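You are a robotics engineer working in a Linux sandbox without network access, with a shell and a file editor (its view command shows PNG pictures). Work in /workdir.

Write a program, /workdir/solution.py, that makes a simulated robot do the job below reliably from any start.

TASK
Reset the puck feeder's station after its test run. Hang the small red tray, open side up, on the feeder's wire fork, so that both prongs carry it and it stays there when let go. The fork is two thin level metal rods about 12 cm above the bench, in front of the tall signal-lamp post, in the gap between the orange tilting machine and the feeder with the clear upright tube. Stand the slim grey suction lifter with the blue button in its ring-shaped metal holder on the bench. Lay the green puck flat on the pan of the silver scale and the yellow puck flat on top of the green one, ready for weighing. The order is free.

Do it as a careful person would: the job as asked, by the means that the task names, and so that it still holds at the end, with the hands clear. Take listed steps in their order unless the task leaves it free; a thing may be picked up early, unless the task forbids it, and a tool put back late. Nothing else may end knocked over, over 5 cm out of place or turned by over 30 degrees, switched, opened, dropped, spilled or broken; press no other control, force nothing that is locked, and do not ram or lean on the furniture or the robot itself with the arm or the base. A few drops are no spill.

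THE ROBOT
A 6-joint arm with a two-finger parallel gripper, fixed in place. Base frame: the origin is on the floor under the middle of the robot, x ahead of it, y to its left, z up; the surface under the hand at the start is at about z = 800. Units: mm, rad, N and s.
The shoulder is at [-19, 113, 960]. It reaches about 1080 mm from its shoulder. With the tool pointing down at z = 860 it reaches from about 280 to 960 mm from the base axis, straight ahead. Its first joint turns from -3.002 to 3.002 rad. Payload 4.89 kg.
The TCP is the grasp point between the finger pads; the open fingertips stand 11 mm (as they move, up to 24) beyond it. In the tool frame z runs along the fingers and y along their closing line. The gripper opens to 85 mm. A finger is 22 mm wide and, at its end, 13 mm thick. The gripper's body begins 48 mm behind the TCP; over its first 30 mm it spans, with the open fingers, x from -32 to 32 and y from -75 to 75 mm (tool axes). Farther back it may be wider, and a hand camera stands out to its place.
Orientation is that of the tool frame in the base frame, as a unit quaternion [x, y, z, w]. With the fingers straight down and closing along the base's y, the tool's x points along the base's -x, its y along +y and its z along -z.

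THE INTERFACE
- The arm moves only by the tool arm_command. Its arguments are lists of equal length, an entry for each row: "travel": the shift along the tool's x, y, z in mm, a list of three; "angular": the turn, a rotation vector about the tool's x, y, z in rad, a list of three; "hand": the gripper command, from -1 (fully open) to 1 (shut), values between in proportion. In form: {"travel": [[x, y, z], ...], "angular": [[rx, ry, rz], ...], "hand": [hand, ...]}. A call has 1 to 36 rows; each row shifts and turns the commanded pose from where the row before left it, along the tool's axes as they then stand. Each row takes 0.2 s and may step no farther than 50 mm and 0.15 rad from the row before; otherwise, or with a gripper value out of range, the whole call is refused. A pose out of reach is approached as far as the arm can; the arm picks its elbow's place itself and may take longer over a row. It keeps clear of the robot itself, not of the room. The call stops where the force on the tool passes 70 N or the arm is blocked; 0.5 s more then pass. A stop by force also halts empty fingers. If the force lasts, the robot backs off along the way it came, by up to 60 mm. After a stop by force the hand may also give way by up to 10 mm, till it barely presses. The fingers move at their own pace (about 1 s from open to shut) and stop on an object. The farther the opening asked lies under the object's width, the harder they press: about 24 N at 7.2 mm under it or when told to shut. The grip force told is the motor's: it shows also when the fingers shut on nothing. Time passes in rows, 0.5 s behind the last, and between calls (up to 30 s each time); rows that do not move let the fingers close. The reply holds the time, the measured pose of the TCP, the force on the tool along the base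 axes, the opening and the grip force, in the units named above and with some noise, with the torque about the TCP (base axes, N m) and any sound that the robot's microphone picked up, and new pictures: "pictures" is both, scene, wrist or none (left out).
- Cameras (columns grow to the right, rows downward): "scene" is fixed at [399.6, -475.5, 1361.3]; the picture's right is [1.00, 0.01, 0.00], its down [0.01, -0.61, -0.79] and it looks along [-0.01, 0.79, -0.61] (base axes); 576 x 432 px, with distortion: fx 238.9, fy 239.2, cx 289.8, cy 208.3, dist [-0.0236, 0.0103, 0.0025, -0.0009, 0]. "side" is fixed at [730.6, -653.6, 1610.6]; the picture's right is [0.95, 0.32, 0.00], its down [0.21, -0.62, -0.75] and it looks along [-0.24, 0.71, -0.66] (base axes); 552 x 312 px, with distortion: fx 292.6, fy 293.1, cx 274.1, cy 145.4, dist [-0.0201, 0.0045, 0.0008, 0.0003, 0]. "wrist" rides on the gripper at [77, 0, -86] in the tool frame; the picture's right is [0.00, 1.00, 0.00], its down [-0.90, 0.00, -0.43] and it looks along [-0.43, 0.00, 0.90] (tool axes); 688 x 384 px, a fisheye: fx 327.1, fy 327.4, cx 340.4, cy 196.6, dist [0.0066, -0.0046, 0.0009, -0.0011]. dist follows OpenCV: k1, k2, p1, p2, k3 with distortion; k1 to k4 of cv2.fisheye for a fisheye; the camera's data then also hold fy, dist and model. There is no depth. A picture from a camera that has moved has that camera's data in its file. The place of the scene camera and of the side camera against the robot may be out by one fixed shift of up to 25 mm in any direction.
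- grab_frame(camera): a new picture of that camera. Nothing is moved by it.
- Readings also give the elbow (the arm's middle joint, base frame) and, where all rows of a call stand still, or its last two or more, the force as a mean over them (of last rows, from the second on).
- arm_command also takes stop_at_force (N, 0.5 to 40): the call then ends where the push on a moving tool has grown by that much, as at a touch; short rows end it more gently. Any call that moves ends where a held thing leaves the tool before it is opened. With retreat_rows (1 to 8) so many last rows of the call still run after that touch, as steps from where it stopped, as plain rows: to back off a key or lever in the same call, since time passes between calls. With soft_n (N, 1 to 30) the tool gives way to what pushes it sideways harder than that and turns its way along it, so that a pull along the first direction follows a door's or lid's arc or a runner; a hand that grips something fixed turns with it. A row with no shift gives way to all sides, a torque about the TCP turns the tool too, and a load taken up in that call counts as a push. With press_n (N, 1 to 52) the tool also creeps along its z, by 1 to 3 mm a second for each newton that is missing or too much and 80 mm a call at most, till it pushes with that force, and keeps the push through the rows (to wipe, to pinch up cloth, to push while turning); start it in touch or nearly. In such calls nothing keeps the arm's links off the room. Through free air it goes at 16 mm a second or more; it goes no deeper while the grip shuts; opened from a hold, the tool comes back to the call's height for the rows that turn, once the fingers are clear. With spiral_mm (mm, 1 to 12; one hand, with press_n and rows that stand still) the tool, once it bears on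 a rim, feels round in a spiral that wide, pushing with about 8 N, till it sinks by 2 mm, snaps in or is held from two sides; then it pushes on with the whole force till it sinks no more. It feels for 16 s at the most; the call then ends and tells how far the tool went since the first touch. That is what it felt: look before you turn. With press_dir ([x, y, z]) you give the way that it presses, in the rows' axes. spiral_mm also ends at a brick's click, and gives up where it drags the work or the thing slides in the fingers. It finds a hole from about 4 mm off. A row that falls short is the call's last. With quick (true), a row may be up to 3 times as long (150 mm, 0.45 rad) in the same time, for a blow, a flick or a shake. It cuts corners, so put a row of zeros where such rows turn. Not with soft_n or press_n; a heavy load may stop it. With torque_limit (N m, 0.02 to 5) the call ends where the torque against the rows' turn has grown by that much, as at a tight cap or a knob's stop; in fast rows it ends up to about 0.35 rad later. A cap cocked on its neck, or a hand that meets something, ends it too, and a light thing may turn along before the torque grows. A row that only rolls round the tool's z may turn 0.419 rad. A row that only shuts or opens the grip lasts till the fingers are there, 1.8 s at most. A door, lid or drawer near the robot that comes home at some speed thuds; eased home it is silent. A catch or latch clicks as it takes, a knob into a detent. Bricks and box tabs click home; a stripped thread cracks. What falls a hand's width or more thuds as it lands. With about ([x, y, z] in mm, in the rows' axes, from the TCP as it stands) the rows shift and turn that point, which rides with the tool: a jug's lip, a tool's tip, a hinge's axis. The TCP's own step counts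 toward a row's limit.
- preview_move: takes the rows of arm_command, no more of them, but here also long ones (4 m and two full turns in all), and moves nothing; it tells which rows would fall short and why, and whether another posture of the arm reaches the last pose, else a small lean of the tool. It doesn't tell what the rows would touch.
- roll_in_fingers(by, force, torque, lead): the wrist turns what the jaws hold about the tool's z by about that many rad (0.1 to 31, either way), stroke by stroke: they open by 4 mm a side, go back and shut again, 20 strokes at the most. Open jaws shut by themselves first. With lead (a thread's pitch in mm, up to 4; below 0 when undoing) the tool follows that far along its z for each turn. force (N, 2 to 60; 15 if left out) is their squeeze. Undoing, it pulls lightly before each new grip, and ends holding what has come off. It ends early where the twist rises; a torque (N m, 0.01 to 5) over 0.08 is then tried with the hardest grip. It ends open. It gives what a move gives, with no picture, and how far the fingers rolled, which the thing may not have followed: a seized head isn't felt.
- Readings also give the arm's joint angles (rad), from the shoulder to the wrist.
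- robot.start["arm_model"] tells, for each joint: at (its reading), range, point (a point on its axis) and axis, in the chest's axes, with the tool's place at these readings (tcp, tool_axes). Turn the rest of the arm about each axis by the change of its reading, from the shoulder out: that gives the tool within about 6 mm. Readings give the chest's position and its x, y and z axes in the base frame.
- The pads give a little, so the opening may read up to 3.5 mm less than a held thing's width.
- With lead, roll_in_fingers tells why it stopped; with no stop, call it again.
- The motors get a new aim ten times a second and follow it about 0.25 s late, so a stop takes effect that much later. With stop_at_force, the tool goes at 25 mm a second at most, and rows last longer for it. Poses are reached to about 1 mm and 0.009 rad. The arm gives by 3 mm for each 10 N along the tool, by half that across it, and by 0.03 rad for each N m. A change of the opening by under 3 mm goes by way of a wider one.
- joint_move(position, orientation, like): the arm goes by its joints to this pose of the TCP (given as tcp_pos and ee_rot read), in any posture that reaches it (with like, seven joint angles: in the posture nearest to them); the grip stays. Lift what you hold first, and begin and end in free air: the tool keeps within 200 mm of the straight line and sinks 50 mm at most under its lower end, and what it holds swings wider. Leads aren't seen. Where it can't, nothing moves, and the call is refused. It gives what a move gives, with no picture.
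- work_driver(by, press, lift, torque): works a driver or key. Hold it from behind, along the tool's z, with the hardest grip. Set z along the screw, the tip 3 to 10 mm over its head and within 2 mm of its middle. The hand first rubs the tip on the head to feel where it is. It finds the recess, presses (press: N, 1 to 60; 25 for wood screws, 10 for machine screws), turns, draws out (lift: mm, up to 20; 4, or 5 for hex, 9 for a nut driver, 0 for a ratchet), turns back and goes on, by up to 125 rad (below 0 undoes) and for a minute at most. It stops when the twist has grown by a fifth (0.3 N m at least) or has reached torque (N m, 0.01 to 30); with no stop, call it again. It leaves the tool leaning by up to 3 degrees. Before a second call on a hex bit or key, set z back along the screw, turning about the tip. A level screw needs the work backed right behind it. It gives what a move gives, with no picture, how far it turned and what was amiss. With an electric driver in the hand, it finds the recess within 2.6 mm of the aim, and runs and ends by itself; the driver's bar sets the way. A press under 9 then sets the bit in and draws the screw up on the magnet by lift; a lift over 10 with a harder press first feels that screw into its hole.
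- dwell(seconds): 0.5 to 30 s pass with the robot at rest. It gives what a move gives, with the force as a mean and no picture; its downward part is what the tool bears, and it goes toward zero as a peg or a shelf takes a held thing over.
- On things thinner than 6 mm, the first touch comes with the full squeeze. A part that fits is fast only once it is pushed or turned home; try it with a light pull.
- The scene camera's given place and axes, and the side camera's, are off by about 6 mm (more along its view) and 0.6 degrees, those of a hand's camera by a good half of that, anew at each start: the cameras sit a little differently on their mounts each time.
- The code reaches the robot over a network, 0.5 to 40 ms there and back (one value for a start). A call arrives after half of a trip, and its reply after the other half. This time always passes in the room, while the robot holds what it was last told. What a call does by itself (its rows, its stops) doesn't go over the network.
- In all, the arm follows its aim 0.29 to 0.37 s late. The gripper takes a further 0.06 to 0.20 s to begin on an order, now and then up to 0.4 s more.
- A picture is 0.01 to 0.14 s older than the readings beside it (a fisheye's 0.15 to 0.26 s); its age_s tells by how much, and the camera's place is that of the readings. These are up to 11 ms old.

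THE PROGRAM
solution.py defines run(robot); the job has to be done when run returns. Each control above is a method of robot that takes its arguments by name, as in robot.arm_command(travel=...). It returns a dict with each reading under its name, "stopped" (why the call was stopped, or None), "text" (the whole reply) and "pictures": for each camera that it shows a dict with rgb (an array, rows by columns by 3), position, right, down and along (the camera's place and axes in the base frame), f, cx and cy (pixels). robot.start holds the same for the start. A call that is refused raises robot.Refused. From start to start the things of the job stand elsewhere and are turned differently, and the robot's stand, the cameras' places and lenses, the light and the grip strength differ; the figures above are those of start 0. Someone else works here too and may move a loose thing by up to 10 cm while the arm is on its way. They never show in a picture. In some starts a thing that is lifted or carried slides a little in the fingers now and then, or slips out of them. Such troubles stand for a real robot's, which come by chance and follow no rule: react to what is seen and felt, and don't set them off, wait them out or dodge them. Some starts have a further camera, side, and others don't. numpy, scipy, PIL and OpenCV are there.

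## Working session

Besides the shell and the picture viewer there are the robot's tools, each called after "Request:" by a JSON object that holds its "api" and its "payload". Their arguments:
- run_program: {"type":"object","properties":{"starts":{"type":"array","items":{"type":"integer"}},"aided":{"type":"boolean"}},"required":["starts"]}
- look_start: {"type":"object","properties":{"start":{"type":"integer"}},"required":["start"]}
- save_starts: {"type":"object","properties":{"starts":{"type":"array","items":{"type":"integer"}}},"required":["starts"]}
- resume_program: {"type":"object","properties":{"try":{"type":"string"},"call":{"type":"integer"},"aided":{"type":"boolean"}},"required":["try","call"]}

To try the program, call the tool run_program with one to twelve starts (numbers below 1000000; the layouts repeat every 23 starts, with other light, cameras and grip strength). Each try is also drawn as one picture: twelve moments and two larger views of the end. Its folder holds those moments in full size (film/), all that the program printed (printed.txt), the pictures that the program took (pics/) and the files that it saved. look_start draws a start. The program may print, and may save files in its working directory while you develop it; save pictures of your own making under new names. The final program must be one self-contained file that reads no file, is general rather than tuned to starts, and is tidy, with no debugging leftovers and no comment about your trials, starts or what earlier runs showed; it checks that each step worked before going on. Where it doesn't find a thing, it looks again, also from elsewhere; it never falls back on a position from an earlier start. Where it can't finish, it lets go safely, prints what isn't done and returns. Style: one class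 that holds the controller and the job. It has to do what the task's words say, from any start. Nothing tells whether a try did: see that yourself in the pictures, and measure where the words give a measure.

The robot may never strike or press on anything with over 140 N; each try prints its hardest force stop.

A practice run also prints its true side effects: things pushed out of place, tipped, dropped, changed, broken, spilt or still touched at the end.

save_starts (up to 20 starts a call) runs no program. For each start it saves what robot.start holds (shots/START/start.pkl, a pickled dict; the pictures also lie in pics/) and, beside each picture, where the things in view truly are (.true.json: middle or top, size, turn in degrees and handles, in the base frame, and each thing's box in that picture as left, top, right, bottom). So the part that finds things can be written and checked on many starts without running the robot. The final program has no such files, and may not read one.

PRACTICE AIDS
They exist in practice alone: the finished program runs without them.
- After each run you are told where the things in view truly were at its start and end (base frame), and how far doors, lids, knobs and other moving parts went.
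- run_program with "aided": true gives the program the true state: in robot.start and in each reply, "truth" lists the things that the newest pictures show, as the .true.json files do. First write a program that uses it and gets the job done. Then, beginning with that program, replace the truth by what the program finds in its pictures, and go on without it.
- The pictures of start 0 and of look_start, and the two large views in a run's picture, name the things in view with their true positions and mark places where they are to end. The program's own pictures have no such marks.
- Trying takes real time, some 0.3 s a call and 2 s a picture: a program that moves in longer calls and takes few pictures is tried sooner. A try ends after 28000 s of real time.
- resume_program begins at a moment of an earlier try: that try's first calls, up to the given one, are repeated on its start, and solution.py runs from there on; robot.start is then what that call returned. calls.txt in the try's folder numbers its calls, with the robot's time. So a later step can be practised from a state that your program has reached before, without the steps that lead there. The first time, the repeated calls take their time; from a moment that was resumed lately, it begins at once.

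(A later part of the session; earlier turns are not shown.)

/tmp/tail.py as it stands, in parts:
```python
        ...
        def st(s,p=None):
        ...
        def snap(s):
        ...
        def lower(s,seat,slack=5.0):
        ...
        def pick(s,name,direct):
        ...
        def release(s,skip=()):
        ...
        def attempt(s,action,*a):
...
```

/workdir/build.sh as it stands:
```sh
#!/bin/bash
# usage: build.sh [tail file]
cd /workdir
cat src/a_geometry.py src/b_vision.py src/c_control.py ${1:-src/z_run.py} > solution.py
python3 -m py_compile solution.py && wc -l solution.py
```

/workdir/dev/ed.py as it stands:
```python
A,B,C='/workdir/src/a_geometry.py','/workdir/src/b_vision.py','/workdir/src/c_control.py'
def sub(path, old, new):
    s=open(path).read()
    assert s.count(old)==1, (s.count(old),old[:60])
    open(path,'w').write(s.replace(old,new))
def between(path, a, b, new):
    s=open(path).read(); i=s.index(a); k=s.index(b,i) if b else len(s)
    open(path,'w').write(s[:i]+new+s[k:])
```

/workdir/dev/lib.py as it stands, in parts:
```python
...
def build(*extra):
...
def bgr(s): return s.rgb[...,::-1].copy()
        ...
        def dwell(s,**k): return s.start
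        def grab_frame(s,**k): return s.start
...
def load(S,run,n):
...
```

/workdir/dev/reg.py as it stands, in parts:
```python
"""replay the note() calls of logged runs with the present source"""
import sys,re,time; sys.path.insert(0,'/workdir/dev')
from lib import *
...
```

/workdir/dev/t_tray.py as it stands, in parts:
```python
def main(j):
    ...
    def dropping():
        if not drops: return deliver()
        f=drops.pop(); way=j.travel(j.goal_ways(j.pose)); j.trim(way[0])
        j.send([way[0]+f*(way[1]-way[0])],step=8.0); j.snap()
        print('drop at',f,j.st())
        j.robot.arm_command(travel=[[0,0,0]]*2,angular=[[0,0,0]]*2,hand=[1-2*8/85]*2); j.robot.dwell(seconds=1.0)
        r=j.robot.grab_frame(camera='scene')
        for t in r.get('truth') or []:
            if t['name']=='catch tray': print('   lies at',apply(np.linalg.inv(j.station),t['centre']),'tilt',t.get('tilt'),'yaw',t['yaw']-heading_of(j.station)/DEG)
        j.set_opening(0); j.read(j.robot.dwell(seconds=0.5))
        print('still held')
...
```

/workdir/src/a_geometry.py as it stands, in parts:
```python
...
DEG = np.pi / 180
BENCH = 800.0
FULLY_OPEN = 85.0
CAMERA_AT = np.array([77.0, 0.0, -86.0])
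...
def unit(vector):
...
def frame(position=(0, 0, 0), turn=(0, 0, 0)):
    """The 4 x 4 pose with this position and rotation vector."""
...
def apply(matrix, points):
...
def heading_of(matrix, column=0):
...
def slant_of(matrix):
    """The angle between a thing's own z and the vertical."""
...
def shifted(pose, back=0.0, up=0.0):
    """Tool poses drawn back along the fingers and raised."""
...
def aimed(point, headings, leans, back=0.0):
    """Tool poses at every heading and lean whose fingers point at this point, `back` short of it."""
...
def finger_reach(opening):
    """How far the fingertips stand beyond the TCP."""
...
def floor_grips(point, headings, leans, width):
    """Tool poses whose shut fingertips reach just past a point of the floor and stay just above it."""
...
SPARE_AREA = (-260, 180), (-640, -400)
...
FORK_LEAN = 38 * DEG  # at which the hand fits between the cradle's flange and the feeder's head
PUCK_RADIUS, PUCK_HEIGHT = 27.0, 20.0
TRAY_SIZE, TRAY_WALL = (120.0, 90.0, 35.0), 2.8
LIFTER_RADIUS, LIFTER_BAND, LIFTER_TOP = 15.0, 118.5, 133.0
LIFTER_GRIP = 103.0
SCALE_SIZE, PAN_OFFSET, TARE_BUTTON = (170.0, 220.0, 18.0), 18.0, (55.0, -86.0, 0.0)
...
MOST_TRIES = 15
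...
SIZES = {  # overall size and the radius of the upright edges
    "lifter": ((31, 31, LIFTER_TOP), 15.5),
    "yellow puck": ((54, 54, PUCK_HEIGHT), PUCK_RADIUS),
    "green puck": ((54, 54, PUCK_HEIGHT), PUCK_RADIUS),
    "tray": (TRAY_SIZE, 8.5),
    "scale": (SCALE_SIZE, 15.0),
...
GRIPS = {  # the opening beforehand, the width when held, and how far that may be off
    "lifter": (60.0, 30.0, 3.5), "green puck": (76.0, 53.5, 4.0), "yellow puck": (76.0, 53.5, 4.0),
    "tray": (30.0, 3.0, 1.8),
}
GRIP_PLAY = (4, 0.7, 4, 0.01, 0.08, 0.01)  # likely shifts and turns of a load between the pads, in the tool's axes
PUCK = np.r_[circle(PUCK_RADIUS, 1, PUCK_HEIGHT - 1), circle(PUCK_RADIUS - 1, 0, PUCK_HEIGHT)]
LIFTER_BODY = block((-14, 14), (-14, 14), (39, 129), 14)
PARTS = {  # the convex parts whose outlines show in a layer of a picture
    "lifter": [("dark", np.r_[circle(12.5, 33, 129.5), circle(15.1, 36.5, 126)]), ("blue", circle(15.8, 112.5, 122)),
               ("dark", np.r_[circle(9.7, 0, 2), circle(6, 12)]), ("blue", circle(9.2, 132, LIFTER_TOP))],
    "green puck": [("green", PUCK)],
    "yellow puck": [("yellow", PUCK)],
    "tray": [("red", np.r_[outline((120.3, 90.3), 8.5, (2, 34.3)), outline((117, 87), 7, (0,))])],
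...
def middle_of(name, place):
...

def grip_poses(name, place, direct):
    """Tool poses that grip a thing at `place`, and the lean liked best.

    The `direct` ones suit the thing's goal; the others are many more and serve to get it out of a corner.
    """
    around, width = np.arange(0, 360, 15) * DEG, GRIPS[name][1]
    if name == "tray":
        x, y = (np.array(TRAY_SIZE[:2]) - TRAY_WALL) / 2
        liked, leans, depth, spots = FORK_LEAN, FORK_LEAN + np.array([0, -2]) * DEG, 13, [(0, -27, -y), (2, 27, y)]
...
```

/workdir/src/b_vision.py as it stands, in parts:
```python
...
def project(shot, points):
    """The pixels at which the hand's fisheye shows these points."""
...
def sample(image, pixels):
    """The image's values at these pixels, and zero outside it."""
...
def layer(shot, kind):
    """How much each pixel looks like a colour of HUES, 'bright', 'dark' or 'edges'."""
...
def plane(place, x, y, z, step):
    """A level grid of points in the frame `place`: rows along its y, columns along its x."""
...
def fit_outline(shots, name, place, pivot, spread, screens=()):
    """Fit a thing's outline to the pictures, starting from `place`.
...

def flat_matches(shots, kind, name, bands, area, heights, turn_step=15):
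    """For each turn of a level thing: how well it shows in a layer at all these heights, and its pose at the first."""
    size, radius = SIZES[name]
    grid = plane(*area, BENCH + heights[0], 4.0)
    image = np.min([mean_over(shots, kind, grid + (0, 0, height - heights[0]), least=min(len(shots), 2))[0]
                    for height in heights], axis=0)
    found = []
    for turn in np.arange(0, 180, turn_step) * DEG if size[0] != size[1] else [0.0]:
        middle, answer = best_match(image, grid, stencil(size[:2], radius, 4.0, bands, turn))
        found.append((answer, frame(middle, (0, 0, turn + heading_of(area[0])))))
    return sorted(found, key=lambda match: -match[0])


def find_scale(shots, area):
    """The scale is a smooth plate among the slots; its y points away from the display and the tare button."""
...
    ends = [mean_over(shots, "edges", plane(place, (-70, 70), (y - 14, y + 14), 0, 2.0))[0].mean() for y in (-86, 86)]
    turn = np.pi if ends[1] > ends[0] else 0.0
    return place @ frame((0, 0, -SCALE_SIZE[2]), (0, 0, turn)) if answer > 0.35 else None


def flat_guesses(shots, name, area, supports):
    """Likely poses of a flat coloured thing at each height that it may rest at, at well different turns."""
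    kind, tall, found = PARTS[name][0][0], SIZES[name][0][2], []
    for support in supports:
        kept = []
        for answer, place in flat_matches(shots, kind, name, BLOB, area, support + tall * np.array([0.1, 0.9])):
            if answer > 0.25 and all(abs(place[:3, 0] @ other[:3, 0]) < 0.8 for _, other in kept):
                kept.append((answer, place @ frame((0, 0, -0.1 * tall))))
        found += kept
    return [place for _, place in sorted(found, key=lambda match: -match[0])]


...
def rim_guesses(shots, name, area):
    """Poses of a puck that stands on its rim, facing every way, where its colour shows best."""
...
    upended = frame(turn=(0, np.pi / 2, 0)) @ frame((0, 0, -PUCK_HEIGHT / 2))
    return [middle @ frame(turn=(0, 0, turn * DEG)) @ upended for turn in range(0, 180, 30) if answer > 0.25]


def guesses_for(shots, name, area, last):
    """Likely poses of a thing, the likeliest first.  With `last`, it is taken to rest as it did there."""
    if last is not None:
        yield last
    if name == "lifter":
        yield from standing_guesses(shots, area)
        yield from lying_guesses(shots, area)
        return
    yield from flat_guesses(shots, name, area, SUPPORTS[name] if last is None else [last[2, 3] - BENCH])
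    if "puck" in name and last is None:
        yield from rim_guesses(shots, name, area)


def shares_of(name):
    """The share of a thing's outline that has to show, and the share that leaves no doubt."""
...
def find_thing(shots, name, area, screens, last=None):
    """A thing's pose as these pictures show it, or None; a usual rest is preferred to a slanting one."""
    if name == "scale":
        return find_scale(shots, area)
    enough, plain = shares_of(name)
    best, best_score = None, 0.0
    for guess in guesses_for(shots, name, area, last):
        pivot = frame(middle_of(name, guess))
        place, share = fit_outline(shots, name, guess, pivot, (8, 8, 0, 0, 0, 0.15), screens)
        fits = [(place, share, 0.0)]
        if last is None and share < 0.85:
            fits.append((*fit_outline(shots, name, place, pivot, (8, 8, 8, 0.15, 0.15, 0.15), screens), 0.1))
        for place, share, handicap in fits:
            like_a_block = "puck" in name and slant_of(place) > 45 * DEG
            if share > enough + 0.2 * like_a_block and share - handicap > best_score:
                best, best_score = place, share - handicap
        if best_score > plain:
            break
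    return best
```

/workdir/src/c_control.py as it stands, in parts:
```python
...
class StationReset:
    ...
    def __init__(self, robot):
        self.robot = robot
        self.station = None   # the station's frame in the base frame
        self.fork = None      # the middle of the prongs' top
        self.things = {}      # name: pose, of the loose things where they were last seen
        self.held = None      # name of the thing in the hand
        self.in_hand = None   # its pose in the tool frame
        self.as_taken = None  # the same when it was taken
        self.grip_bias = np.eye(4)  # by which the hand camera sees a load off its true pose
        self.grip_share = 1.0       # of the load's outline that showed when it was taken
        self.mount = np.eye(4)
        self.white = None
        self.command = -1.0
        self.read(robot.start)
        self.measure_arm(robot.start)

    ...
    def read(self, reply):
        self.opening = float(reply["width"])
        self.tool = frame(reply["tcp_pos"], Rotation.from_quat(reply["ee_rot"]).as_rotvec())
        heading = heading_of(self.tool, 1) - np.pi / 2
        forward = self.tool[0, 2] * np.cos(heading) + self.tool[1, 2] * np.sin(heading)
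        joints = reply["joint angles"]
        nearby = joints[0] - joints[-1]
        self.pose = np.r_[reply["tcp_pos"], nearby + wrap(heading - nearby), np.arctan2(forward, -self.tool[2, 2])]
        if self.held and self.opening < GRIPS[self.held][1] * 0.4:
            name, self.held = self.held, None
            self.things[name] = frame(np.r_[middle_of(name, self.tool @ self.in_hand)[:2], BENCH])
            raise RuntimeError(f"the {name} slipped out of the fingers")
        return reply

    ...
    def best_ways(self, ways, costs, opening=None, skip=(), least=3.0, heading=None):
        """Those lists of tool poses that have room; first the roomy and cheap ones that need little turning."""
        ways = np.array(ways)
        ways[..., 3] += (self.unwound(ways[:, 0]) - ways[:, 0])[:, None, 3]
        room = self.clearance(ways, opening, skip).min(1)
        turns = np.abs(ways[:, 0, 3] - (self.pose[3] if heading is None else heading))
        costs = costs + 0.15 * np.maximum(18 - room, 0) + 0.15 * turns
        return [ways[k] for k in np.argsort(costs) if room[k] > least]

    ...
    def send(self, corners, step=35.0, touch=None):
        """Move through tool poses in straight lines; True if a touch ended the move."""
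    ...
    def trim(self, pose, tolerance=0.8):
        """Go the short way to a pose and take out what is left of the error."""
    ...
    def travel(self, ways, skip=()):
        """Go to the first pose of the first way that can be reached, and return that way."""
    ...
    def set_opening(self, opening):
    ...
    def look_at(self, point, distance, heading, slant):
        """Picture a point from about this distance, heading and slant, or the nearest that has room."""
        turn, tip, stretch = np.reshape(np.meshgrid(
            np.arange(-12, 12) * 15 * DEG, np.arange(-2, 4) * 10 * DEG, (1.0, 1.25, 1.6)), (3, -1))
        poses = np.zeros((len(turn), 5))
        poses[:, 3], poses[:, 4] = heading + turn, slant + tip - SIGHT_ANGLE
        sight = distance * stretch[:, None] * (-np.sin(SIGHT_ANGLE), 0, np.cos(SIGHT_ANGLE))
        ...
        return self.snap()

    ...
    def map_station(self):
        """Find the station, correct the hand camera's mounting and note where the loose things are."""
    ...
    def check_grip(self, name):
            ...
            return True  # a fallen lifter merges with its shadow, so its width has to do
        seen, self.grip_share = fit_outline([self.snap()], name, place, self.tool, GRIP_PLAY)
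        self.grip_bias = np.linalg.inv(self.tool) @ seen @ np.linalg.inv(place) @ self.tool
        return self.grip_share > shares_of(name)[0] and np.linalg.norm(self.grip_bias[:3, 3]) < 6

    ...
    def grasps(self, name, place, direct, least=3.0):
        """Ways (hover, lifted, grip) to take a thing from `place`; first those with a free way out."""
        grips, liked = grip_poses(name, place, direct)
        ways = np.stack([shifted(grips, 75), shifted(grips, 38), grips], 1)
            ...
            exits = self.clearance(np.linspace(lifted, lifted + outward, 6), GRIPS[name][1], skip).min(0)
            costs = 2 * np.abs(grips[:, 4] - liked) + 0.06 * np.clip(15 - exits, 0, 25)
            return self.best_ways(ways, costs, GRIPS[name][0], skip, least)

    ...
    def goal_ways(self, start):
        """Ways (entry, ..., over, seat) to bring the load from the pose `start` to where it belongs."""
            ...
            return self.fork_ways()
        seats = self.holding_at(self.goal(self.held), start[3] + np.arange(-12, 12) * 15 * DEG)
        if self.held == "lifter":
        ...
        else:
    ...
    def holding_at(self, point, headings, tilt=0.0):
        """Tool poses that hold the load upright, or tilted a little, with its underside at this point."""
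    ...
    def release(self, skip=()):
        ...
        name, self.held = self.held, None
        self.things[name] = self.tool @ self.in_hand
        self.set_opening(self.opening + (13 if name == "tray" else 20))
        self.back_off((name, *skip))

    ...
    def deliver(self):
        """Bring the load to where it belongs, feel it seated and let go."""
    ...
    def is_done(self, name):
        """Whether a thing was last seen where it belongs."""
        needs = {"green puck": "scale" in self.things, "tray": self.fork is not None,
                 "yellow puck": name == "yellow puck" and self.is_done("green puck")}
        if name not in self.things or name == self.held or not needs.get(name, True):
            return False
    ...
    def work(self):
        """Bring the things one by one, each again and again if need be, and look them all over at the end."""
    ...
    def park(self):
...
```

View /tmp/a.png

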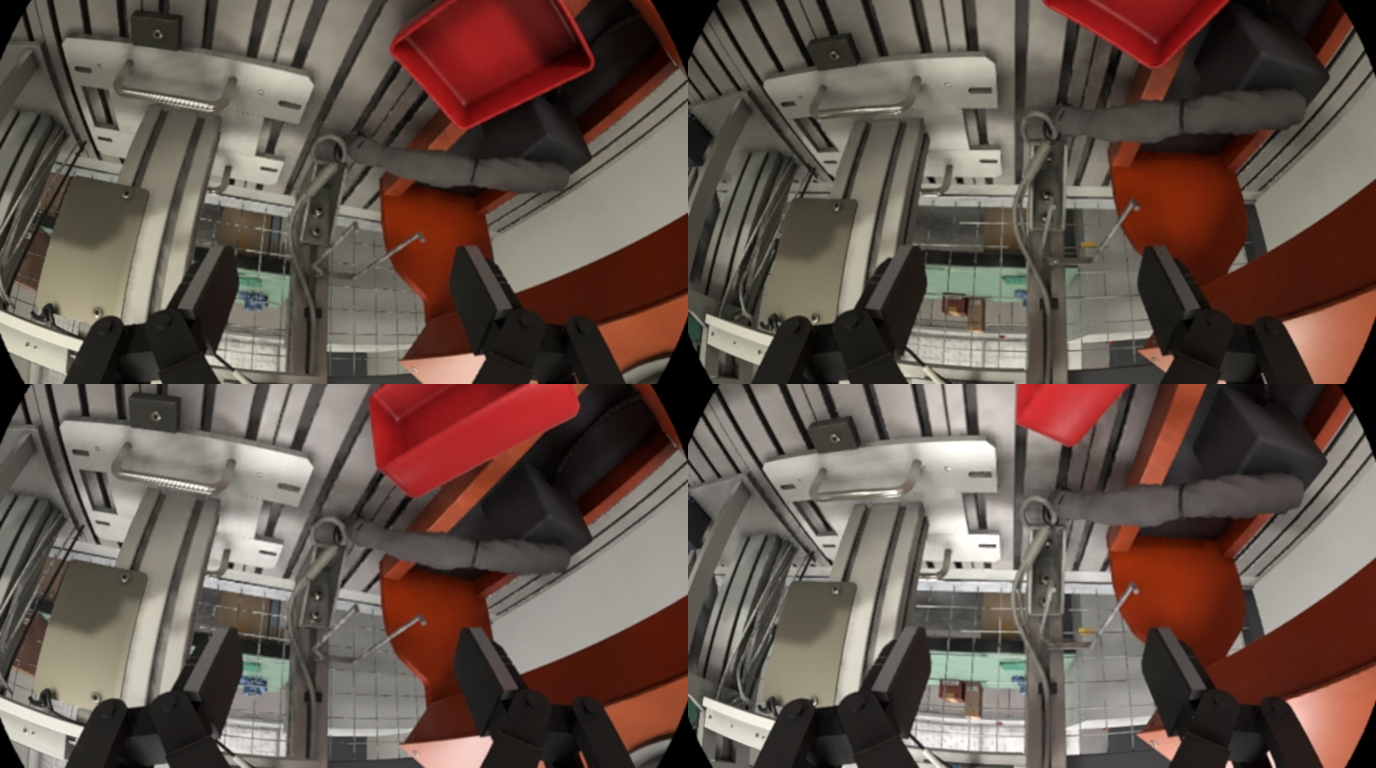

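```bash
cd /workdir; python3 - <<'E'
import sys; sys.path.insert(0,'/workdir/dev')
from ed import *
between(A,'def grip_poses',None,'''def tray_grips(place, direct):
    """Tool poses that pinch a wall of the tray, and a cost for each; the `direct` ones suit the fork."""
    x, y = (np.array(TRAY_SIZE[:2]) - TRAY_WALL) / 2
    liked, leans, depth, spots = FORK_LEAN, FORK_LEAN + np.array([0, -2]) * DEG, 13, [(0, -27, -y), (2, 27, y)]
    if not direct:
        liked, leans, depth = 10 * DEG, np.arange(-50, 51, 10) * DEG, 19
        spots = [(turn, 0, side * y) for turn in (0, 2) for side in (-1, 1)]
        spots += [(turn, side * x, 0) for turn in (1, 3) for side in (-1, 1)]
    grips, costs = [], []
    for turn, x, y in spots:
        wall = place @ frame((x, y, TRAY_SIZE[2] - depth), (0, 0, turn * np.pi / 2))
        heading, off_plumb = heading_of(wall, 1) - np.pi / 2, abs(wall[2, 1])
        square = np.arctan2(-wall[0, 2] * np.cos(heading) - wall[1, 2] * np.sin(heading), wall[2, 2])
        grips.append(aimed(wall[:3, 3], [heading], square + leans, finger_reach(GRIPS["tray"][1])))
        costs.append(2 * np.abs(leans - liked) + (5 * off_plumb if off_plumb < 0.5 else np.inf))
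    return np.concatenate(grips), np.concatenate(costs)


def puck_grips(place, direct):
    """Tool poses that grip a lying or upended puck across its width, and a cost for each."""
    width = GRIPS["green puck"][1]
    if slant_of(place) > 60 * DEG:
        headings, leans = heading_of(place, 2) + np.array([0, np.pi]), np.array([-65, -55, -47, 40, 47]) * DEG
        grips = aimed(middle_of("green puck", place), headings, leans, finger_reach(width) - 3)
        return grips, 2 * np.abs(grips[:, 4] + 55 * DEG)
    leans = np.arange(-30, 41, 10) if direct else np.arange(-80, 51, 10)
    grips = floor_grips(place[:3, 3], ALL_ROUND, leans * DEG, width)
    return grips, 2 * np.abs(grips[:, 4])


def lifter_grips(place, direct):
    """Tool poses that grip the standing or fallen lifter's body, and a cost for each."""
    if slant_of(place) < 45 * DEG:
        leans = np.arange(5, 46, 10) if direct else np.arange(-75, 76, 10)
        grips = aimed(apply(place, (0, 0, LIFTER_GRIP)), ALL_ROUND, leans * DEG)
        return grips, 2 * np.abs(grips[:, 4] - 25 * DEG)
    leans = np.arange(-65, -14, 10) if direct else np.arange(-75, 46, 10)
    headings = heading_of(place, 2) + np.array([0] if direct else [0, np.pi])
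    spots = apply(place, [(0, 0, z) for z in ((90,) if direct else (50, 75, 100))])
    propped = middle_of("lifter", place)[2] > BENCH + LIFTER_RADIUS + 6
    spots[:, 2] -= 8 if propped and not direct else LIFTER_RADIUS
    grips = np.concatenate([floor_grips(spot, headings, leans * DEG, GRIPS["lifter"][1]) for spot in spots])
    return grips, 2 * np.abs(grips[:, 4] + 45 * DEG * direct)


def grip_poses(name, place, direct):
    """Tool poses that grip a thing at `place`, and a cost for each.

    The `direct` ones suit the thing's goal; the others are many more and serve to get it out of a corner.
    """
    return {"tray": tray_grips, "lifter": lifter_grips}.get(name, puck_grips)(place, direct)
''')
sub(A,'''BENCH = 800.0
''','''ALL_ROUND = np.arange(-12, 12) * 15 * DEG
BENCH = 800.0
''')
sub(A,'''PUCK = np.r_''','''SETTLING = (4, 2, 4, 0.2, 0.15, 0.1)  # the same for a propped thing, as the pads close on it
PUCK = np.r_''')
sub(C,'''        grips, liked = grip_poses(name, place, direct)''','''        grips, costs = grip_poses(name, place, direct)''')
sub(C,'''            costs = 2 * np.abs(grips[:, 4] - liked) + 0.06 * np.clip(15 - exits, 0, 25)
            return self.best_ways(ways, costs, GRIPS[name][0], skip, least)''','''            return self.best_ways(ways, costs + 0.06 * np.clip(15 - exits, 0, 25), GRIPS[name][0], skip, least)''')
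sub(C,'''if room[k] > least]''','''if room[k] > least and costs[k] < np.inf]''')
sub(C,'''        turn, tip, stretch = np.reshape(np.meshgrid(
            np.arange(-12, 12) * 15 * DEG, np.arange(-2, 4) * 10 * DEG, (1.0, 1.25, 1.6)), (3, -1))''','''        turn, tip, stretch = np.reshape(np.meshgrid(ALL_ROUND, np.arange(-2, 4) * 10 * DEG, (1, 1.25, 1.6)), (3, -1))''')
sub(C,'start[3] + np.arange(-12, 12) * 15 * DEG)','start[3] + ALL_ROUND)')
sub(C,'''        seen, self.grip_share = fit_outline([self.snap()], name, place, self.tool, GRIP_PLAY)
''','''        shot = self.snap()
        if slant_of(place) > 6 * DEG:
            place = self.things[name] = fit_outline([shot], name, place, self.tool @ frame((0, 0, 12)), SETTLING)[0]
        seen, self.grip_share = fit_outline([shot], name, place, self.tool, GRIP_PLAY)
''')
sub(C,'''        self.mount = np.eye(4)
''','''        self.fallen = set()   # names of the things that have slipped out and not been set down since
        self.mount = np.eye(4)
''')
sub(C,'''            raise RuntimeError(f"the {name} slipped out''','''            self.fallen.add(name)
            raise RuntimeError(f"the {name} slipped out''')
sub(C,'''        self.things[name] = self.tool @ self.in_hand
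        self.set_opening(''','''        self.things[name] = self.tool @ self.in_hand
        self.fallen.discard(name)
        self.set_opening(''')
sub(C,'''        """Whether a thing was last seen where it belongs."""
        needs = {"green puck": "scale" in self.things, "tray": self.fork is not None,
                 "yellow puck": name == "yellow puck" and self.is_done("green puck")}
        if name not in self.things or name == self.held or not needs.get(name, True):''','''        """Whether a thing was last seen where it belongs; of those that fell there, only the lifter may stay so."""
        needs = {"green puck": "scale" in self.things, "tray": self.fork is not None,
                 "yellow puck": name == "yellow puck" and self.is_done("green puck")}
        if name not in self.things or name in (self.held, *self.fallen - {"lifter"}) or not needs.get(name, True):''')
E
cat > /tmp/a.py <<'E'
import sys; sys.path.insert(0,'/workdir/dev')
from lib import *
np.set_printoptions(suppress=True,precision=2,linewidth=200)
S=build(); j,sh=load(S,'026',8); ims=[]
for s in sh[17:]:
    t=[t for t in s.truth if t['name']=='catch tray']
    if not t or s.held: continue
    c=np.array(t[0]['centre']); p=S.project(s,c)
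    if S.sample(s.clear,p[None,None])[0,0]<0.9: continue
    r=int(327*85/np.linalg.norm(s.camera[:3,3]-c))
    im=cv2.resize(cv2.getRectSubPix(bgr(s),(2*r,2*r),tuple(map(float,p))),(170,170)); cv2.putText(im,str(s.n),(2,14),0,0.5,(0,255,0)); ims.append(im)
print(t[0]); ims=ims[:24]; ims+=[0*ims[0]]*(24-len(ims))
cv2.imwrite('/tmp/a.png',np.vstack([np.hstack(ims[k:k+8]) for k in (0,8,16)]))
E
python3 /tmp/a.py
```

```text
{'name': 'catch tray', 'centre': [675.0, 344.0, 845.0], 'size': [90.0, 120.0, 35.0], 'yaw': -26.0, 'tilt': 90, 'foot_top_z': [800.0, 890.0]}
```

View /tmp/a.png

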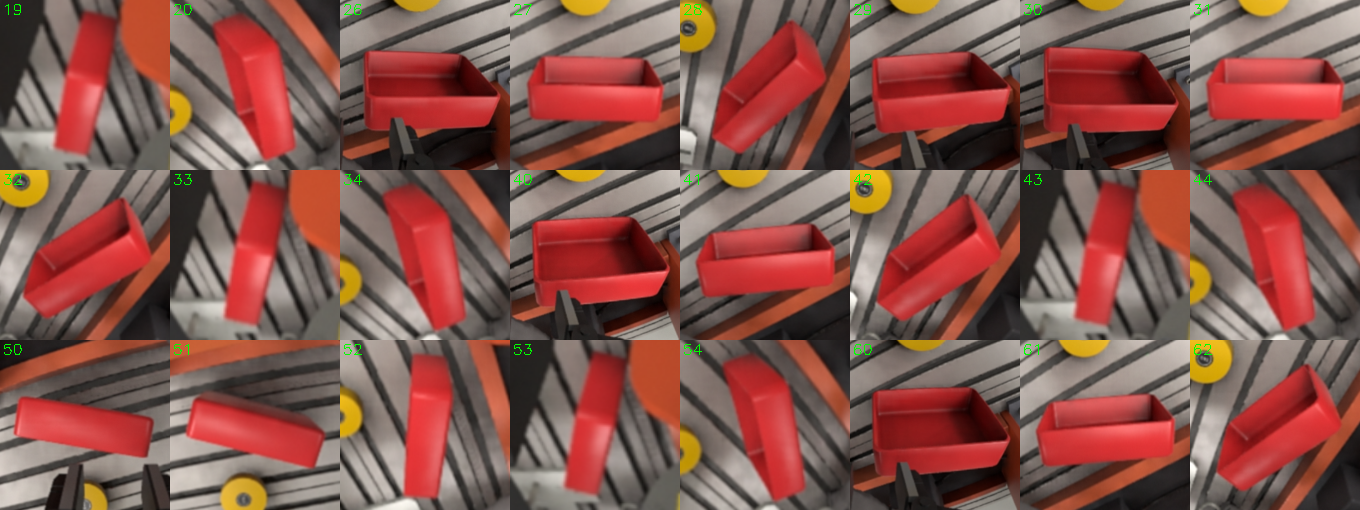

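```bash
cd /workdir; python3 - <<'E'
import sys; sys.path.insert(0,'/workdir/dev')
from ed import *
sub(B,'''def flat_matches(shots, kind, name, bands, area, heights, turn_step=15):
    """For each turn of a level thing: how well it shows in a layer at all these heights, and its pose at the first."""
    size, radius = SIZES[name]
''','''def flat_matches(shots, kind, shape, bands, area, heights, turn_step=15):
    """For each turn of a level shape: how well it shows in a layer at all these heights, and its pose at the first."""
    size, radius = shape
''')
sub(B,'''    answer, place = flat_matches(shots, "edges", "scale", [(-200, -6, -1.5), (-3, 3, 1)], area, [SCALE_SIZE[2]], 5)[0]
''','''    plate = [(-200, -6, -1.5), (-3, 3, 1)]
    answer, place = flat_matches(shots, "edges", SIZES["scale"], plate, area, [SCALE_SIZE[2]], 5)[0]
''')
sub(B,'flat_matches(shots, kind, name, BLOB,','flat_matches(shots, kind, SIZES[name], BLOB,')
sub(B,'''    answer, middle = flat_matches(shots, PARTS[name][0][0], name, [(-100, -12, 1), (6, 18, -1)], area, [PUCK_RADIUS])[0]
''','''    core = [(-100, -12, 1), (6, 18, -1)]
    answer, middle = flat_matches(shots, PARTS[name][0][0], SIZES[name], core, area, [PUCK_RADIUS])[0]
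''')
sub(B,'''def guesses_for(''','''def side_guesses(shots, area):
    """Likely poses of the tray on one of its long or short sides."""
    length, width, depth = TRAY_SIZE
    for across, tall, turn in ((length, width, 0), (width, length, np.pi / 2)):
        answer, middle = flat_matches(shots, "red", ((across, depth), 4), BLOB, area, [tall / 2, 5, tall - 5])[0]
        if answer > 0.25:
            yield middle @ frame(turn=(np.pi / 2, 0, 0)) @ frame((0, 0, -depth / 2), (0, 0, turn))


def opened_rightly(shots, place):
    """The tray's pose or its mirror image, which has the same outline: its underside is smooth, its inside isn't."""
    mirrored, votes = place @ frame((0, 0, TRAY_SIZE[2]), (np.pi, 0, 0)), 0.0
    for shot, (pose, sign) in itertools.product(shots, ((place, 1), (mirrored, -1))):
        facing = unit(shot.camera[:3, 3] - middle_of("tray", place)) @ pose[:3, 2]
        pixels = project(shot, plane(pose, (-48, 48), (-33, 33), TRAY_SIZE[2], 2.0))
        seen = sample(shot.clear * cv2.erode(layer(shot, "red"), np.ones((5, 5))), pixels) > 0.5
        if facing > 0.3 and seen.mean() > 0.5:
            creases = np.percentile(sample(layer(shot, "edges"), pixels)[seen], 95)
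            if DBG: print('    facing %.2f seen %.2f creases %.2f'%(facing,seen.mean(),creases),sign)
            votes += sign * facing * np.clip(creases - 0.1, -0.1, 0.1)
    return place if votes >= 0 else mirrored


def guesses_for(''')
sub(B,'''    if "puck" in name and last is None:
        yield from rim_guesses(shots, name, area)
''','''    if "puck" in name and last is None:
        yield from rim_guesses(shots, name, area)
    if name == "tray" and last is None:
        yield from side_guesses(shots, area)
''')
sub(B,'''        if best_score > plain:
            break
    return best''','''        if best_score > plain:
            break
    if name == "tray" and best is not None and slant_of(best) > 60 * DEG:
        return opened_rightly(shots, best)
    return best''')
sub(B,'''BLOB = ''','''DBG = True
BLOB = ''')
E
python3 -u dev/reg.py '026_start8' '^tray' 2>&1 | cut -c1-200
cat > dev/t_side.py <<'E'


def main(j):
    global JOB, MOST_TRIES, grip_poses
    JOB=('tray',); MOST_TRIES=4
    rng=np.random.default_rng(int(abs(sum(j.robot.start['tcp_pos']))*10))
    j.map_station(); gp=grip_poses; short=rng.random()<0.3
    def only(n,p,d):
        g,c=gp(n,p,False); k=np.arange(len(g))
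        return g,np.where((k%11==9)&((k<44)==short),0,np.inf)
    grip_poses=only
    if not j.pick('tray',False): print('no setup'); return
    grip_poses=gp
    pts=plane(j.station,*SPARE_AREA,BENCH+(60 if short else 45),40.0).reshape(-1,3)
    seats=np.concatenate([j.holding_at(p,j.pose[3]+np.arange(-8,9)*20*DEG,-np.pi/2) for p in pts])
    ways=j.best_ways(np.stack([shifted(seats,up=50),shifted(seats,up=10),seats],1),rng.uniform(0,3,len(seats)),skip=('bench',),least=12)
    w=j.travel(ways); j.send([w[1]],step=5); j.lower(w[2],10); j.release()
    print('laid',j.st(),'short',short)
    j.send([shifted(j.pose,up=120)])
    j.things['tray']=frame(np.r_[j.things['tray'][:2,3]+(20,-20),BENCH])
    j.park(); j.attempt(j.locate,'tray'); j.work(); print('done',[j.is_done(n) for n in JOB])
E
cat dev/log.py dev/t_side.py > /tmp/tail.py; ./build.sh /tmp/tail.py
```

```text
026 8 tray 17 18 was None [0.35, 0.41, 0.27, 0.3, 0.16, 0.2, 0.19, 0.41] now [674.6 342.9 845. ] slant 90
    facing 0.50 seen 1.00 creases 0.87 1
026 8 tray 19 25 was [675.7 344.  842.6] [0.21, 0.25, 0.13, 0.89, 0.21, 0.22, 0.3, 0.29] now [674.8 343.6 845. ] slant 90
    facing 0.38 seen 1.00 creases 0.89 1
    facing 0.35 seen 0.98 creases 0.52 1
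    facing 0.48 seen 1.00 creases 0.92 1
026 8 tray 27 28 was [665.8 352.1 834.1] [0.21, 0.59, 0.14, 0.41, 0.2, 0.54, 0.26, 0.32, 0.09, 0.09, 0.08, 0.12] now [674.4 343.3 845. ] slant 90
026 8 tray 29 29 was [657.3 352.6 839.3] [0.34, 0.51, 0.22, 0.26, 0.44] now [660.3 350.9 839.3] slant 0
026 8 tray 30 30 was [660.3 350.9 839.3] [0.71, 0.71, 0.29, 0.28, 0.19] now None 
    facing 0.39 seen 1.00 creases 0.67 1
026 8 tray 31 32 was None [0.36, 0.39, 0.17, 0.38, 0.13, 0.2, 0.27, 0.32, 0.12, 0.18, 0.05, 0.03] now [674.6 343.1 845. ] slant 90
    facing 0.65 seen 1.00 creases 0.72 1
026 8 tray 33 39 was [667.  361.6 807.1] [0.21, 0.21, 0.14, 0.53, 0.12, 0.32, 0.3, 0.29] now [674.6 343.8 845. ] slant 90
    facing 0.41 seen 1.00 creases 0.61 1
026 8 tray 41 42 was None [0.33, 0.46, 0.1, 0.37, 0.12, 0.17, 0.26, 0.32] now [674.5 343.3 845. ] slant 90
026 8 tray 43 49 was [674.2 345.1 843.8] [0.2, 0.21, 0.12, 0.52, 0.13, 0.59, 0.31, 0.3] now [675.3 343.7 845. ] slant 90
026 8 tray 50 50 was [678.7 341.6 843.8] [0.76, 0.28, 0.1, 0.09] now None 
026 8 tray 51 52 was None [0.16, 0.14, 0.15, 0.19, 0.1, 0.3, 0.06, 0.21] now [675.2 343.7 845. ] slant 90
    facing 0.63 seen 1.00 creases 0.78 1
026 8 tray 53 59 was [666.9 362.7 804.1] [0.22, 0.41, 0.12, 0.54, 0.25, 0.3, 0.19, 0.29] now [674.9 343.6 845. ] slant 90
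    facing 0.41 seen 1.00 creases 0.57 1
026 8 tray 61 62 was None [0.35, 0.48, 0.13, 0.4, 0.11, 0.21, 0.25, 0.33] now [674.5 343.2 845. ] slant 90
    facing 0.50 seen 1.00 creases 0.83 1
026 8 tray 63 69 was [676.5 344.3 841.8] [0.2, 0.22, 0.14, 0.93] now [674.9 343.7 845. ] slant 90
    facing 0.40 seen 0.99 creases 0.99 1
    facing 0.34 seen 0.97 creases 0.52 1
    facing 0.49 seen 1.00 creases 0.94 1
026 8 tray 71 72 was [666.2 350.9 835.9] [0.2, 0.63, 0.12, 0.23, 0.18, 0.59, 0.26, 0.32, 0.08, 0.09, 0.09, 0.08] now [674.7 343.4 845. ] slant 90
026 8 tray 73 73 was [658.6 352.6 841.3] [0.35, 0.51, 0.26, 0.25, 0.3] now [660.8 350.7 841.3] slant 0
026 8 tray 74 74 was [660.8 350.7 841.3] [0.62, 0.62, 0.26, 0.18] now None 
    facing 0.39 seen 1.00 creases 0.70 1
026 8 tray 75 76 was None [0.36, 0.38, 0.18, 0.35, 0.15, 0.25, 0.28, 0.31, 0.1, 0.15, 0.06, 0.08] now [674.6 343.4 845. ] slant 90
    facing 0.64 seen 1.00 creases 0.70 1
026 8 tray 77 83 was [666.3 361.9 803.6] [0.22, 0.22, 0.14, 0.52, 0.11, 0.29, 0.29, 0.29] now [674.8 343.7 845. ] slant 90
Traceback (most recent call last):
  File "/workdir/dev/reg.py", line 16, in <module>
    j.things=dict(shots[-1].things); j.held=shots[-1].held
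                  ~~~~~^^^^
IndexError: list index out of range
1576 solution.py
```

```bash
cd /workdir; python3 - <<'E'
import sys; sys.path.insert(0,'/workdir/dev')
from ed import *
sub(B,'np.clip(creases - 0.1, -0.1, 0.1)','np.clip(creases - 0.3, -0.2, 0.2)')
E
cat dev/log.py dev/t_side.py > /tmp/tail.py; ./build.sh /tmp/tail.py
```

```text
1576 solution.py
```

Request:
{"api": "run_program", "payload": {"starts": [1,4,9,12], "aided": true}}

```text
start 1: the program ran to its end; ended at 156 s after 134 calls; force stops 0; side effects: none; picture: runs/027_start1/film.png
truly, at the start (base frame, mm): catch tray middle [393.0, 383.0, 817.0], turned 167.0 degrees; tray fork under the feeder outlet top [75.0, 789.0, 925.0], turned 45.0 degrees; suction lifter middle [639.0, 488.0, 864.0], turned -55.0 degrees; lifter holder top [711.0, 329.0, 842.0], turned 45.0 degrees; puck middle [545.0, 681.0, 810.0], turned -155.0 degrees; bench scale pan top [406.0, 82.0, 818.0], turned 45.0 degrees; puck middle [443.0, 709.0, 810.0], turned 155.0 degrees; bench scale tare button middle [518.0, 47.0, 819.0], slid to -0.0 (shut 0.0, open 2.0); square block middle [579.0, 156.0, 814.0], turned 50.0 degrees; square block middle [535.0, 200.0, 814.0], turned 56.0 degrees; bench scale middle [419.0, 69.0, 809.0], turned 45.0 degrees; square block middle [622.0, 199.0, 814.0], turned 37.0 degrees; square block middle [578.0, 243.0, 814.0], turned 42.0 degrees
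truly, at the end (base frame, mm): catch tray middle [79.0, 787.0, 942.0], turned -133.0 degrees; tray fork under the feeder outlet top [75.0, 789.0, 925.0], turned 45.0 degrees; suction lifter middle [639.0, 488.0, 864.0], turned -55.0 degrees; lifter holder top [711.0, 329.0, 842.0], turned 45.0 degrees; puck middle [545.0, 681.0, 810.0], turned -155.0 degrees; bench scale pan top [406.0, 82.0, 818.0], turned 45.0 degrees; puck middle [443.0, 709.0, 810.0], turned 155.0 degrees; orange cradle middle [74.0, 596.0, 1057.0], turned to 41.0 degrees (shut -45.0, open 45.0); pusher middle [207.0, 921.0, 1055.0], slid to 0.0 (shut 0.0, open 78.0); box middle [500.0, 815.0, 1016.0], turned 46.0 degrees; box middle [500.0, 818.0, 996.0], turned 46.0 degrees; box middle [522.0, 840.0, 996.0], turned 46.0 degrees; box middle [523.0, 838.0, 1016.0], turned 45.0 degrees; pocket tray middle [625.0, 798.0, 1009.0], turned 46.0 degrees
truly, parts that move: bench scale tare button slides from 0 (shut) to 2 (open) mm: -0 at the start, -0 to -0 on the way, -0 at the end; orange cradle turns from -45 (shut) to 45 (open) degrees: 41 at the start, 41 to 41 on the way, 41 at the end; lifter button slides from 0 (shut) to 2 (open) mm: -0 at the start, -0 to -0 on the way, -0 at the end; mode switch turns from -35 (shut) to 35 (open) degrees: 35 at the start, 35 to 35 on the way, 35 at the end; pendant feed key slides from 0 (shut) to 2 (open) mm: -0 at the start, -0 to -0 on the way, -0 at the end; scan key slides from 0 (shut) to 2 (open) mm: -0 at the start, -0 to -0 on the way, -0 at the end; clear key slides from 0 (shut) to 2 (open) mm: -0 at the start, -0 to -0 on the way, -0 at the end; pusher slides from 0 (shut) to 78 (open) mm: 0 at the start, 0 to 0 on the way, 0 at the end
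laid [  24.1 -444.3  913.    51.3  -49.9] short True
    facing 0.40 seen 0.99 creases 0.12 -1
    facing 0.37 seen 1.00 creases 0.84 1
    facing 0.45 seen 0.81 creases 0.75 1
done [True]

start 4: the program ran to its end; ended at 193 s after 158 calls; force stops 0; side effects: none; picture: runs/027_start4/film.png
truly, at the start (base frame, mm): catch tray middle [334.0, -263.0, 817.0], turned 41.0 degrees; tray fork under the feeder outlet top [860.0, -75.0, 925.0], turned -45.0 degrees; suction lifter middle [552.0, -493.0, 864.0], turned -96.0 degrees; lifter holder top [400.0, -710.0, 842.0], turned -45.0 degrees; puck middle [600.0, -647.0, 810.0], turned 75.0 degrees; bench scale pan top [156.0, -402.0, 818.0], turned -45.0 degrees; puck middle [764.0, -447.0, 810.0], turned -162.0 degrees; orange cradle middle [667.0, -74.0, 1057.0], turned to 41.0 degrees (shut -45.0, open 45.0)
truly, at the end (base frame, mm): catch tray middle [860.0, -78.0, 942.0], turned -43.0 degrees; tray fork under the feeder outlet top [860.0, -75.0, 925.0], turned -45.0 degrees; suction lifter middle [552.0, -493.0, 864.0], turned -96.0 degrees; lifter holder top [400.0, -710.0, 842.0], turned -45.0 degrees; puck middle [600.0, -647.0, 810.0], turned 75.0 degrees; bench scale pan top [156.0, -402.0, 818.0], turned -45.0 degrees; puck middle [764.0, -447.0, 810.0], turned -162.0 degrees; orange cradle middle [667.0, -74.0, 1057.0], turned to 41.0 degrees (shut -45.0, open 45.0); pusher middle [992.0, -206.0, 1055.0], slid to 0.0 (shut 0.0, open 78.0); box middle [886.0, -500.0, 1016.0], turned -44.0 degrees; box middle [889.0, -500.0, 996.0], turned -44.0 degrees; box middle [909.0, -522.0, 1016.0], turned -45.0 degrees; box middle [911.0, -522.0, 996.0], turned -44.0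 degrees; lifter button middle [552.0, -493.0, 931.0], slid to -0.0 (shut 0.0, open 2.0); pocket tray middle [869.0, -625.0, 1009.0], turned -44.0 degrees
truly, parts that move: orange cradle turns from -45 (shut) to 45 (open) degrees: 41 at the start, 41 to 41 on the way, 41 at the end; lifter button slides from 0 (shut) to 2 (open) mm: -0 at the start, -0 to -0 on the way, -0 at the end; pendant feed key slides from 0 (shut) to 2 (open) mm: -0 at the start, -0 to -0 on the way, -0 at the end; scan key slides from 0 (shut) to 2 (open) mm: -0 at the start, -0 to -0 on the way, -0 at the end; mode switch turns from -35 (shut) to 35 (open) degrees: 35 at the start, 35 to 35 on the way, 35 at the end; clear key slides from 0 (shut) to 2 (open) mm: -0 at the start, -0 to -0 on the way, -0 at the end; bench scale tare button slides from 0 (shut) to 2 (open) mm: -0 at the start, -0 to -0 on the way, -0 at the end; pusher slides from 0 (shut) to 78 (open) mm: 0 at the start, 0 to 0 on the way, 0 at the end
laid [-311.5 -435.7  894.3   85.1  -49.5] short False
    facing 0.59 seen 1.00 creases 0.12 1
    facing 0.42 seen 0.97 creases 0.40 1
done [True]

start 9: the program ran to its end; ended at 156 s after 131 calls; force stops 0; side effects: none; picture: runs/027_start9/film.png
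truly, at the start (base frame, mm): catch tray middle [674.0, 164.0, 817.0], turned -30.0 degrees; tray fork under the feeder outlet top [661.0, 555.0, 925.0], turned 0.0 degrees; suction lifter middle [892.0, -69.0, 864.0], turned -136.0 degrees; lifter holder top [785.0, -220.0, 842.0], turned 0.0 degrees; puck middle [792.0, 202.0, 810.0], turned 120.0 degrees; bench scale pan top [395.0, -88.0, 818.0], turned 0.0 degrees; puck middle [788.0, 307.0, 810.0], turned 7.0 degrees; bench scale tare button middle [450.0, -192.0, 819.0], slid to -0.0 (shut 0.0, open 2.0); square block middle [570.0, -158.0, 814.0], turned 5.0 degrees; square block middle [630.0, -158.0, 814.0], turned -8.0 degrees; square block middle [570.0, -96.0, 814.0], turned 11.0 degrees; bench scale middle [395.0, -106.0, 809.0], turned 0.0 degrees; block tray middle [630.0, -126.0, 808.0], turned -1.0 degrees; square block middle [630.0, -96.0, 814.0], turned -3.0 degrees; square block middle [690.0, -158.0, 814.0], turned 2.0 degrees
truly, at the end (base frame, mm): catch tray middle [661.0, 551.0, 942.0], turned 2.0 degrees; tray fork under the feeder outlet top [661.0, 555.0, 925.0], turned 0.0 degrees; suction lifter middle [892.0, -69.0, 864.0], turned -136.0 degrees; lifter holder top [785.0, -220.0, 842.0], turned 0.0 degrees; puck middle [792.0, 202.0, 810.0], turned 120.0 degrees; bench scale pan top [395.0, -88.0, 818.0], turned 0.0 degrees; puck middle [788.0, 307.0, 810.0], turned 7.0 degrees; orange cradle middle [524.0, 419.0, 1057.0], turned to 41.0 degrees (shut -45.0, open 45.0); pusher middle [847.0, 555.0, 1055.0], slid to 0.0 (shut 0.0, open 78.0); box middle [982.0, 275.0, 996.0], turned 1.0 degrees; box middle [980.0, 273.0, 1016.0], turned 1.0 degrees; box middle [1013.0,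 275.0, 996.0], turned 1.0 degrees; box middle [1012.0, 273.0, 1016.0], turned 0.0 degrees; pocket tray middle [1056.0, 172.0, 1009.0], turned 1.0 degrees
truly, parts that move: bench scale tare button slides from 0 (shut) to 2 (open) mm: -0 at the start, -0 to -0 on the way, -0 at the end; orange cradle turns from -45 (shut) to 45 (open) degrees: 41 at the start, 41 to 41 on the way, 41 at the end; lifter button slides from 0 (shut) to 2 (open) mm: -0 at the start, -0 to -0 on the way, -0 at the end; mode switch turns from -35 (shut) to 35 (open) degrees: 35 at the start, 35 to 35 on the way, 35 at the end; pendant feed key slides from 0 (shut) to 2 (open) mm: -0 at the start, -0 to -0 on the way, -0 at the end; scan key slides from 0 (shut) to 2 (open) mm: -0 at the start, -0 to -0 on the way, -0 at the end; clear key slides from 0 (shut) to 2 (open) mm: -0 at the start, -0 to -0 on the way, -0 at the end; pusher slides from 0 (shut) to 78 (open) mm: 0 at the start, 0 to 0 on the way, 0 at the end
laid [ 115.5 -370.   915.2   79.7  -50. ] short True
    facing 0.65 seen 1.00 creases 0.13 -1
    facing 0.45 seen 0.81 creases 0.83 1
done [True]

start 12: the program ran to its end; ended at 202 s after 162 calls; force stops 0; side effects: none; picture: runs/027_start12/film.png
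truly, at the start (base frame, mm): catch tray middle [302.0, 585.0, 817.0], turned 95.0 degrees; tray fork under the feeder outlet top [4.0, 860.0, 925.0], turned 45.0 degrees; suction lifter middle [474.0, 478.0, 864.0], turned -63.0 degrees; lifter holder top [640.0, 400.0, 842.0], turned 45.0 degrees; puck middle [432.0, 528.0, 810.0], turned -150.0 degrees; bench scale pan top [359.0, 129.0, 818.0], turned 45.0 degrees; puck middle [598.0, 562.0, 810.0], turned 4.0 degrees; lifter button middle [474.0, 478.0, 931.0], slid to -0.0 (shut 0.0, open 2.0); orange cradle middle [3.0, 667.0, 1057.0], turned to 41.0 degrees (shut -45.0, open 45.0)
truly, at the end (base frame, mm): catch tray middle [4.0, 858.0, 942.0], turned -131.0 degrees; tray fork under the feeder outlet top [4.0, 860.0, 925.0], turned 45.0 degrees; suction lifter middle [474.0, 478.0, 864.0], turned -63.0 degrees; lifter holder top [640.0, 400.0, 842.0], turned 45.0 degrees; puck middle [432.0, 528.0, 810.0], turned -150.0 degrees; bench scale pan top [359.0, 129.0, 818.0], turned 45.0 degrees; puck middle [598.0, 562.0, 810.0], turned 4.0 degrees; orange cradle middle [3.0, 667.0, 1057.0], turned to 41.0 degrees (shut -45.0, open 45.0); pusher middle [136.0, 992.0, 1055.0], slid to 0.0 (shut 0.0, open 78.0); box middle [430.0, 886.0, 1016.0], turned 46.0 degrees; box middle [429.0, 888.0, 996.0], turned 46.0 degrees; box middle [451.0, 911.0, 996.0], turned 46.0 degrees; box middle [452.0, 909.0, 1016.0], turned 45.0 degrees; pocket tray middle [554.0, 869.0, 1009.0], turned 46.0 degrees
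truly, parts that move: lifter button slides from 0 (shut) to 2 (open) mm: -0 at the start, -0 to -0 on the way, -0 at the end; orange cradle turns from -45 (shut) to 45 (open) degrees: 41 at the start, 41 to 41 on the way, 41 at the end; pendant feed key slides from 0 (shut) to 2 (open) mm: -0 at the start, -0 to -0 on the way, -0 at the end; scan key slides from 0 (shut) to 2 (open) mm: -0 at the start, -0 to -0 on the way, -0 at the end; mode switch turns from -35 (shut) to 35 (open) degrees: 35 at the start, 35 to 35 on the way, 35 at the end; clear key slides from 0 (shut) to 2 (open) mm: -0 at the start, -0 to -0 on the way, -0 at the end; bench scale tare button slides from 0 (shut) to 2 (open) mm: -0 at the start, -0 to -0 on the way, -0 at the end; pusher slides from 0 (shut) to 78 (open) mm: 0 at the start, 0 to 0 on the way, 0 at the end
laid [ -66.9 -658.1  906.7 -130.1  -50.1] short False
    facing 0.34 seen 0.95 creases 0.85 -1
    facing 0.60 seen 1.00 creases 0.69 -1
    facing 0.70 seen 0.94 creases 0.90 1
done [True]
```

```bash
cd /workdir; python3 - <<'E'
import sys; sys.path.insert(0,'/workdir/dev')
from ed import *
sub(B,'np.clip(creases - 0.3, -0.2, 0.2)','np.clip(creases - 0.26, -0.15, 0.15)')
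sub(B,'DBG = True\n','')
sub(B,'''            if DBG: print('    facing %.2f seen %.2f creases %.2f'%(facing,seen.mean(),creases),sign)\n''','')
E
cat > dev/t_tray.py <<'E'


def main(j):
    global JOB, MOST_TRIES
    JOB=('tray','green puck','yellow puck'); MOST_TRIES=9
    rng=np.random.default_rng(int(abs(sum(j.robot.start['tcp_pos']))*10))
    drops={'tray':[1.0,*rng.uniform(0.2,0.5,2)],'green puck':[0.0],'yellow puck':[0.9]}
    j.map_station(); deliver=j.deliver
    def dropping():
        name=j.held
        if not drops[name]: return deliver()
        f=drops[name].pop(); way=j.travel(j.goal_ways(j.pose)); j.trim(way[0])
        j.send([shifted(way[0]+f*(way[1]-way[0]),up=10*(f>0.8))],step=8.0)
        j.robot.arm_command(travel=[[0,0,0]]*2,angular=[[0,0,0]]*2,hand=[1-2*(j.opening+5)/85]*2); j.robot.dwell(seconds=1.0)
        r=j.robot.grab_frame(camera='scene')
        for t in r.get('truth') or []:
            if t['name']=='catch tray' and name=='tray': print('drop %.2f lies at'%f,apply(np.linalg.inv(j.station),t['centre']),'tilt',t.get('tilt'))
        j.set_opening(0); j.read(j.robot.dwell(seconds=0.5))
        print('still held'); deliver()
    j.deliver=dropping
    j.work(); print('done',[j.is_done(n) for n in JOB])
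E
cat dev/log.py dev/t_tray.py > /tmp/tail.py; ./build.sh /tmp/tail.py
```

```text
1574 solution.py
```

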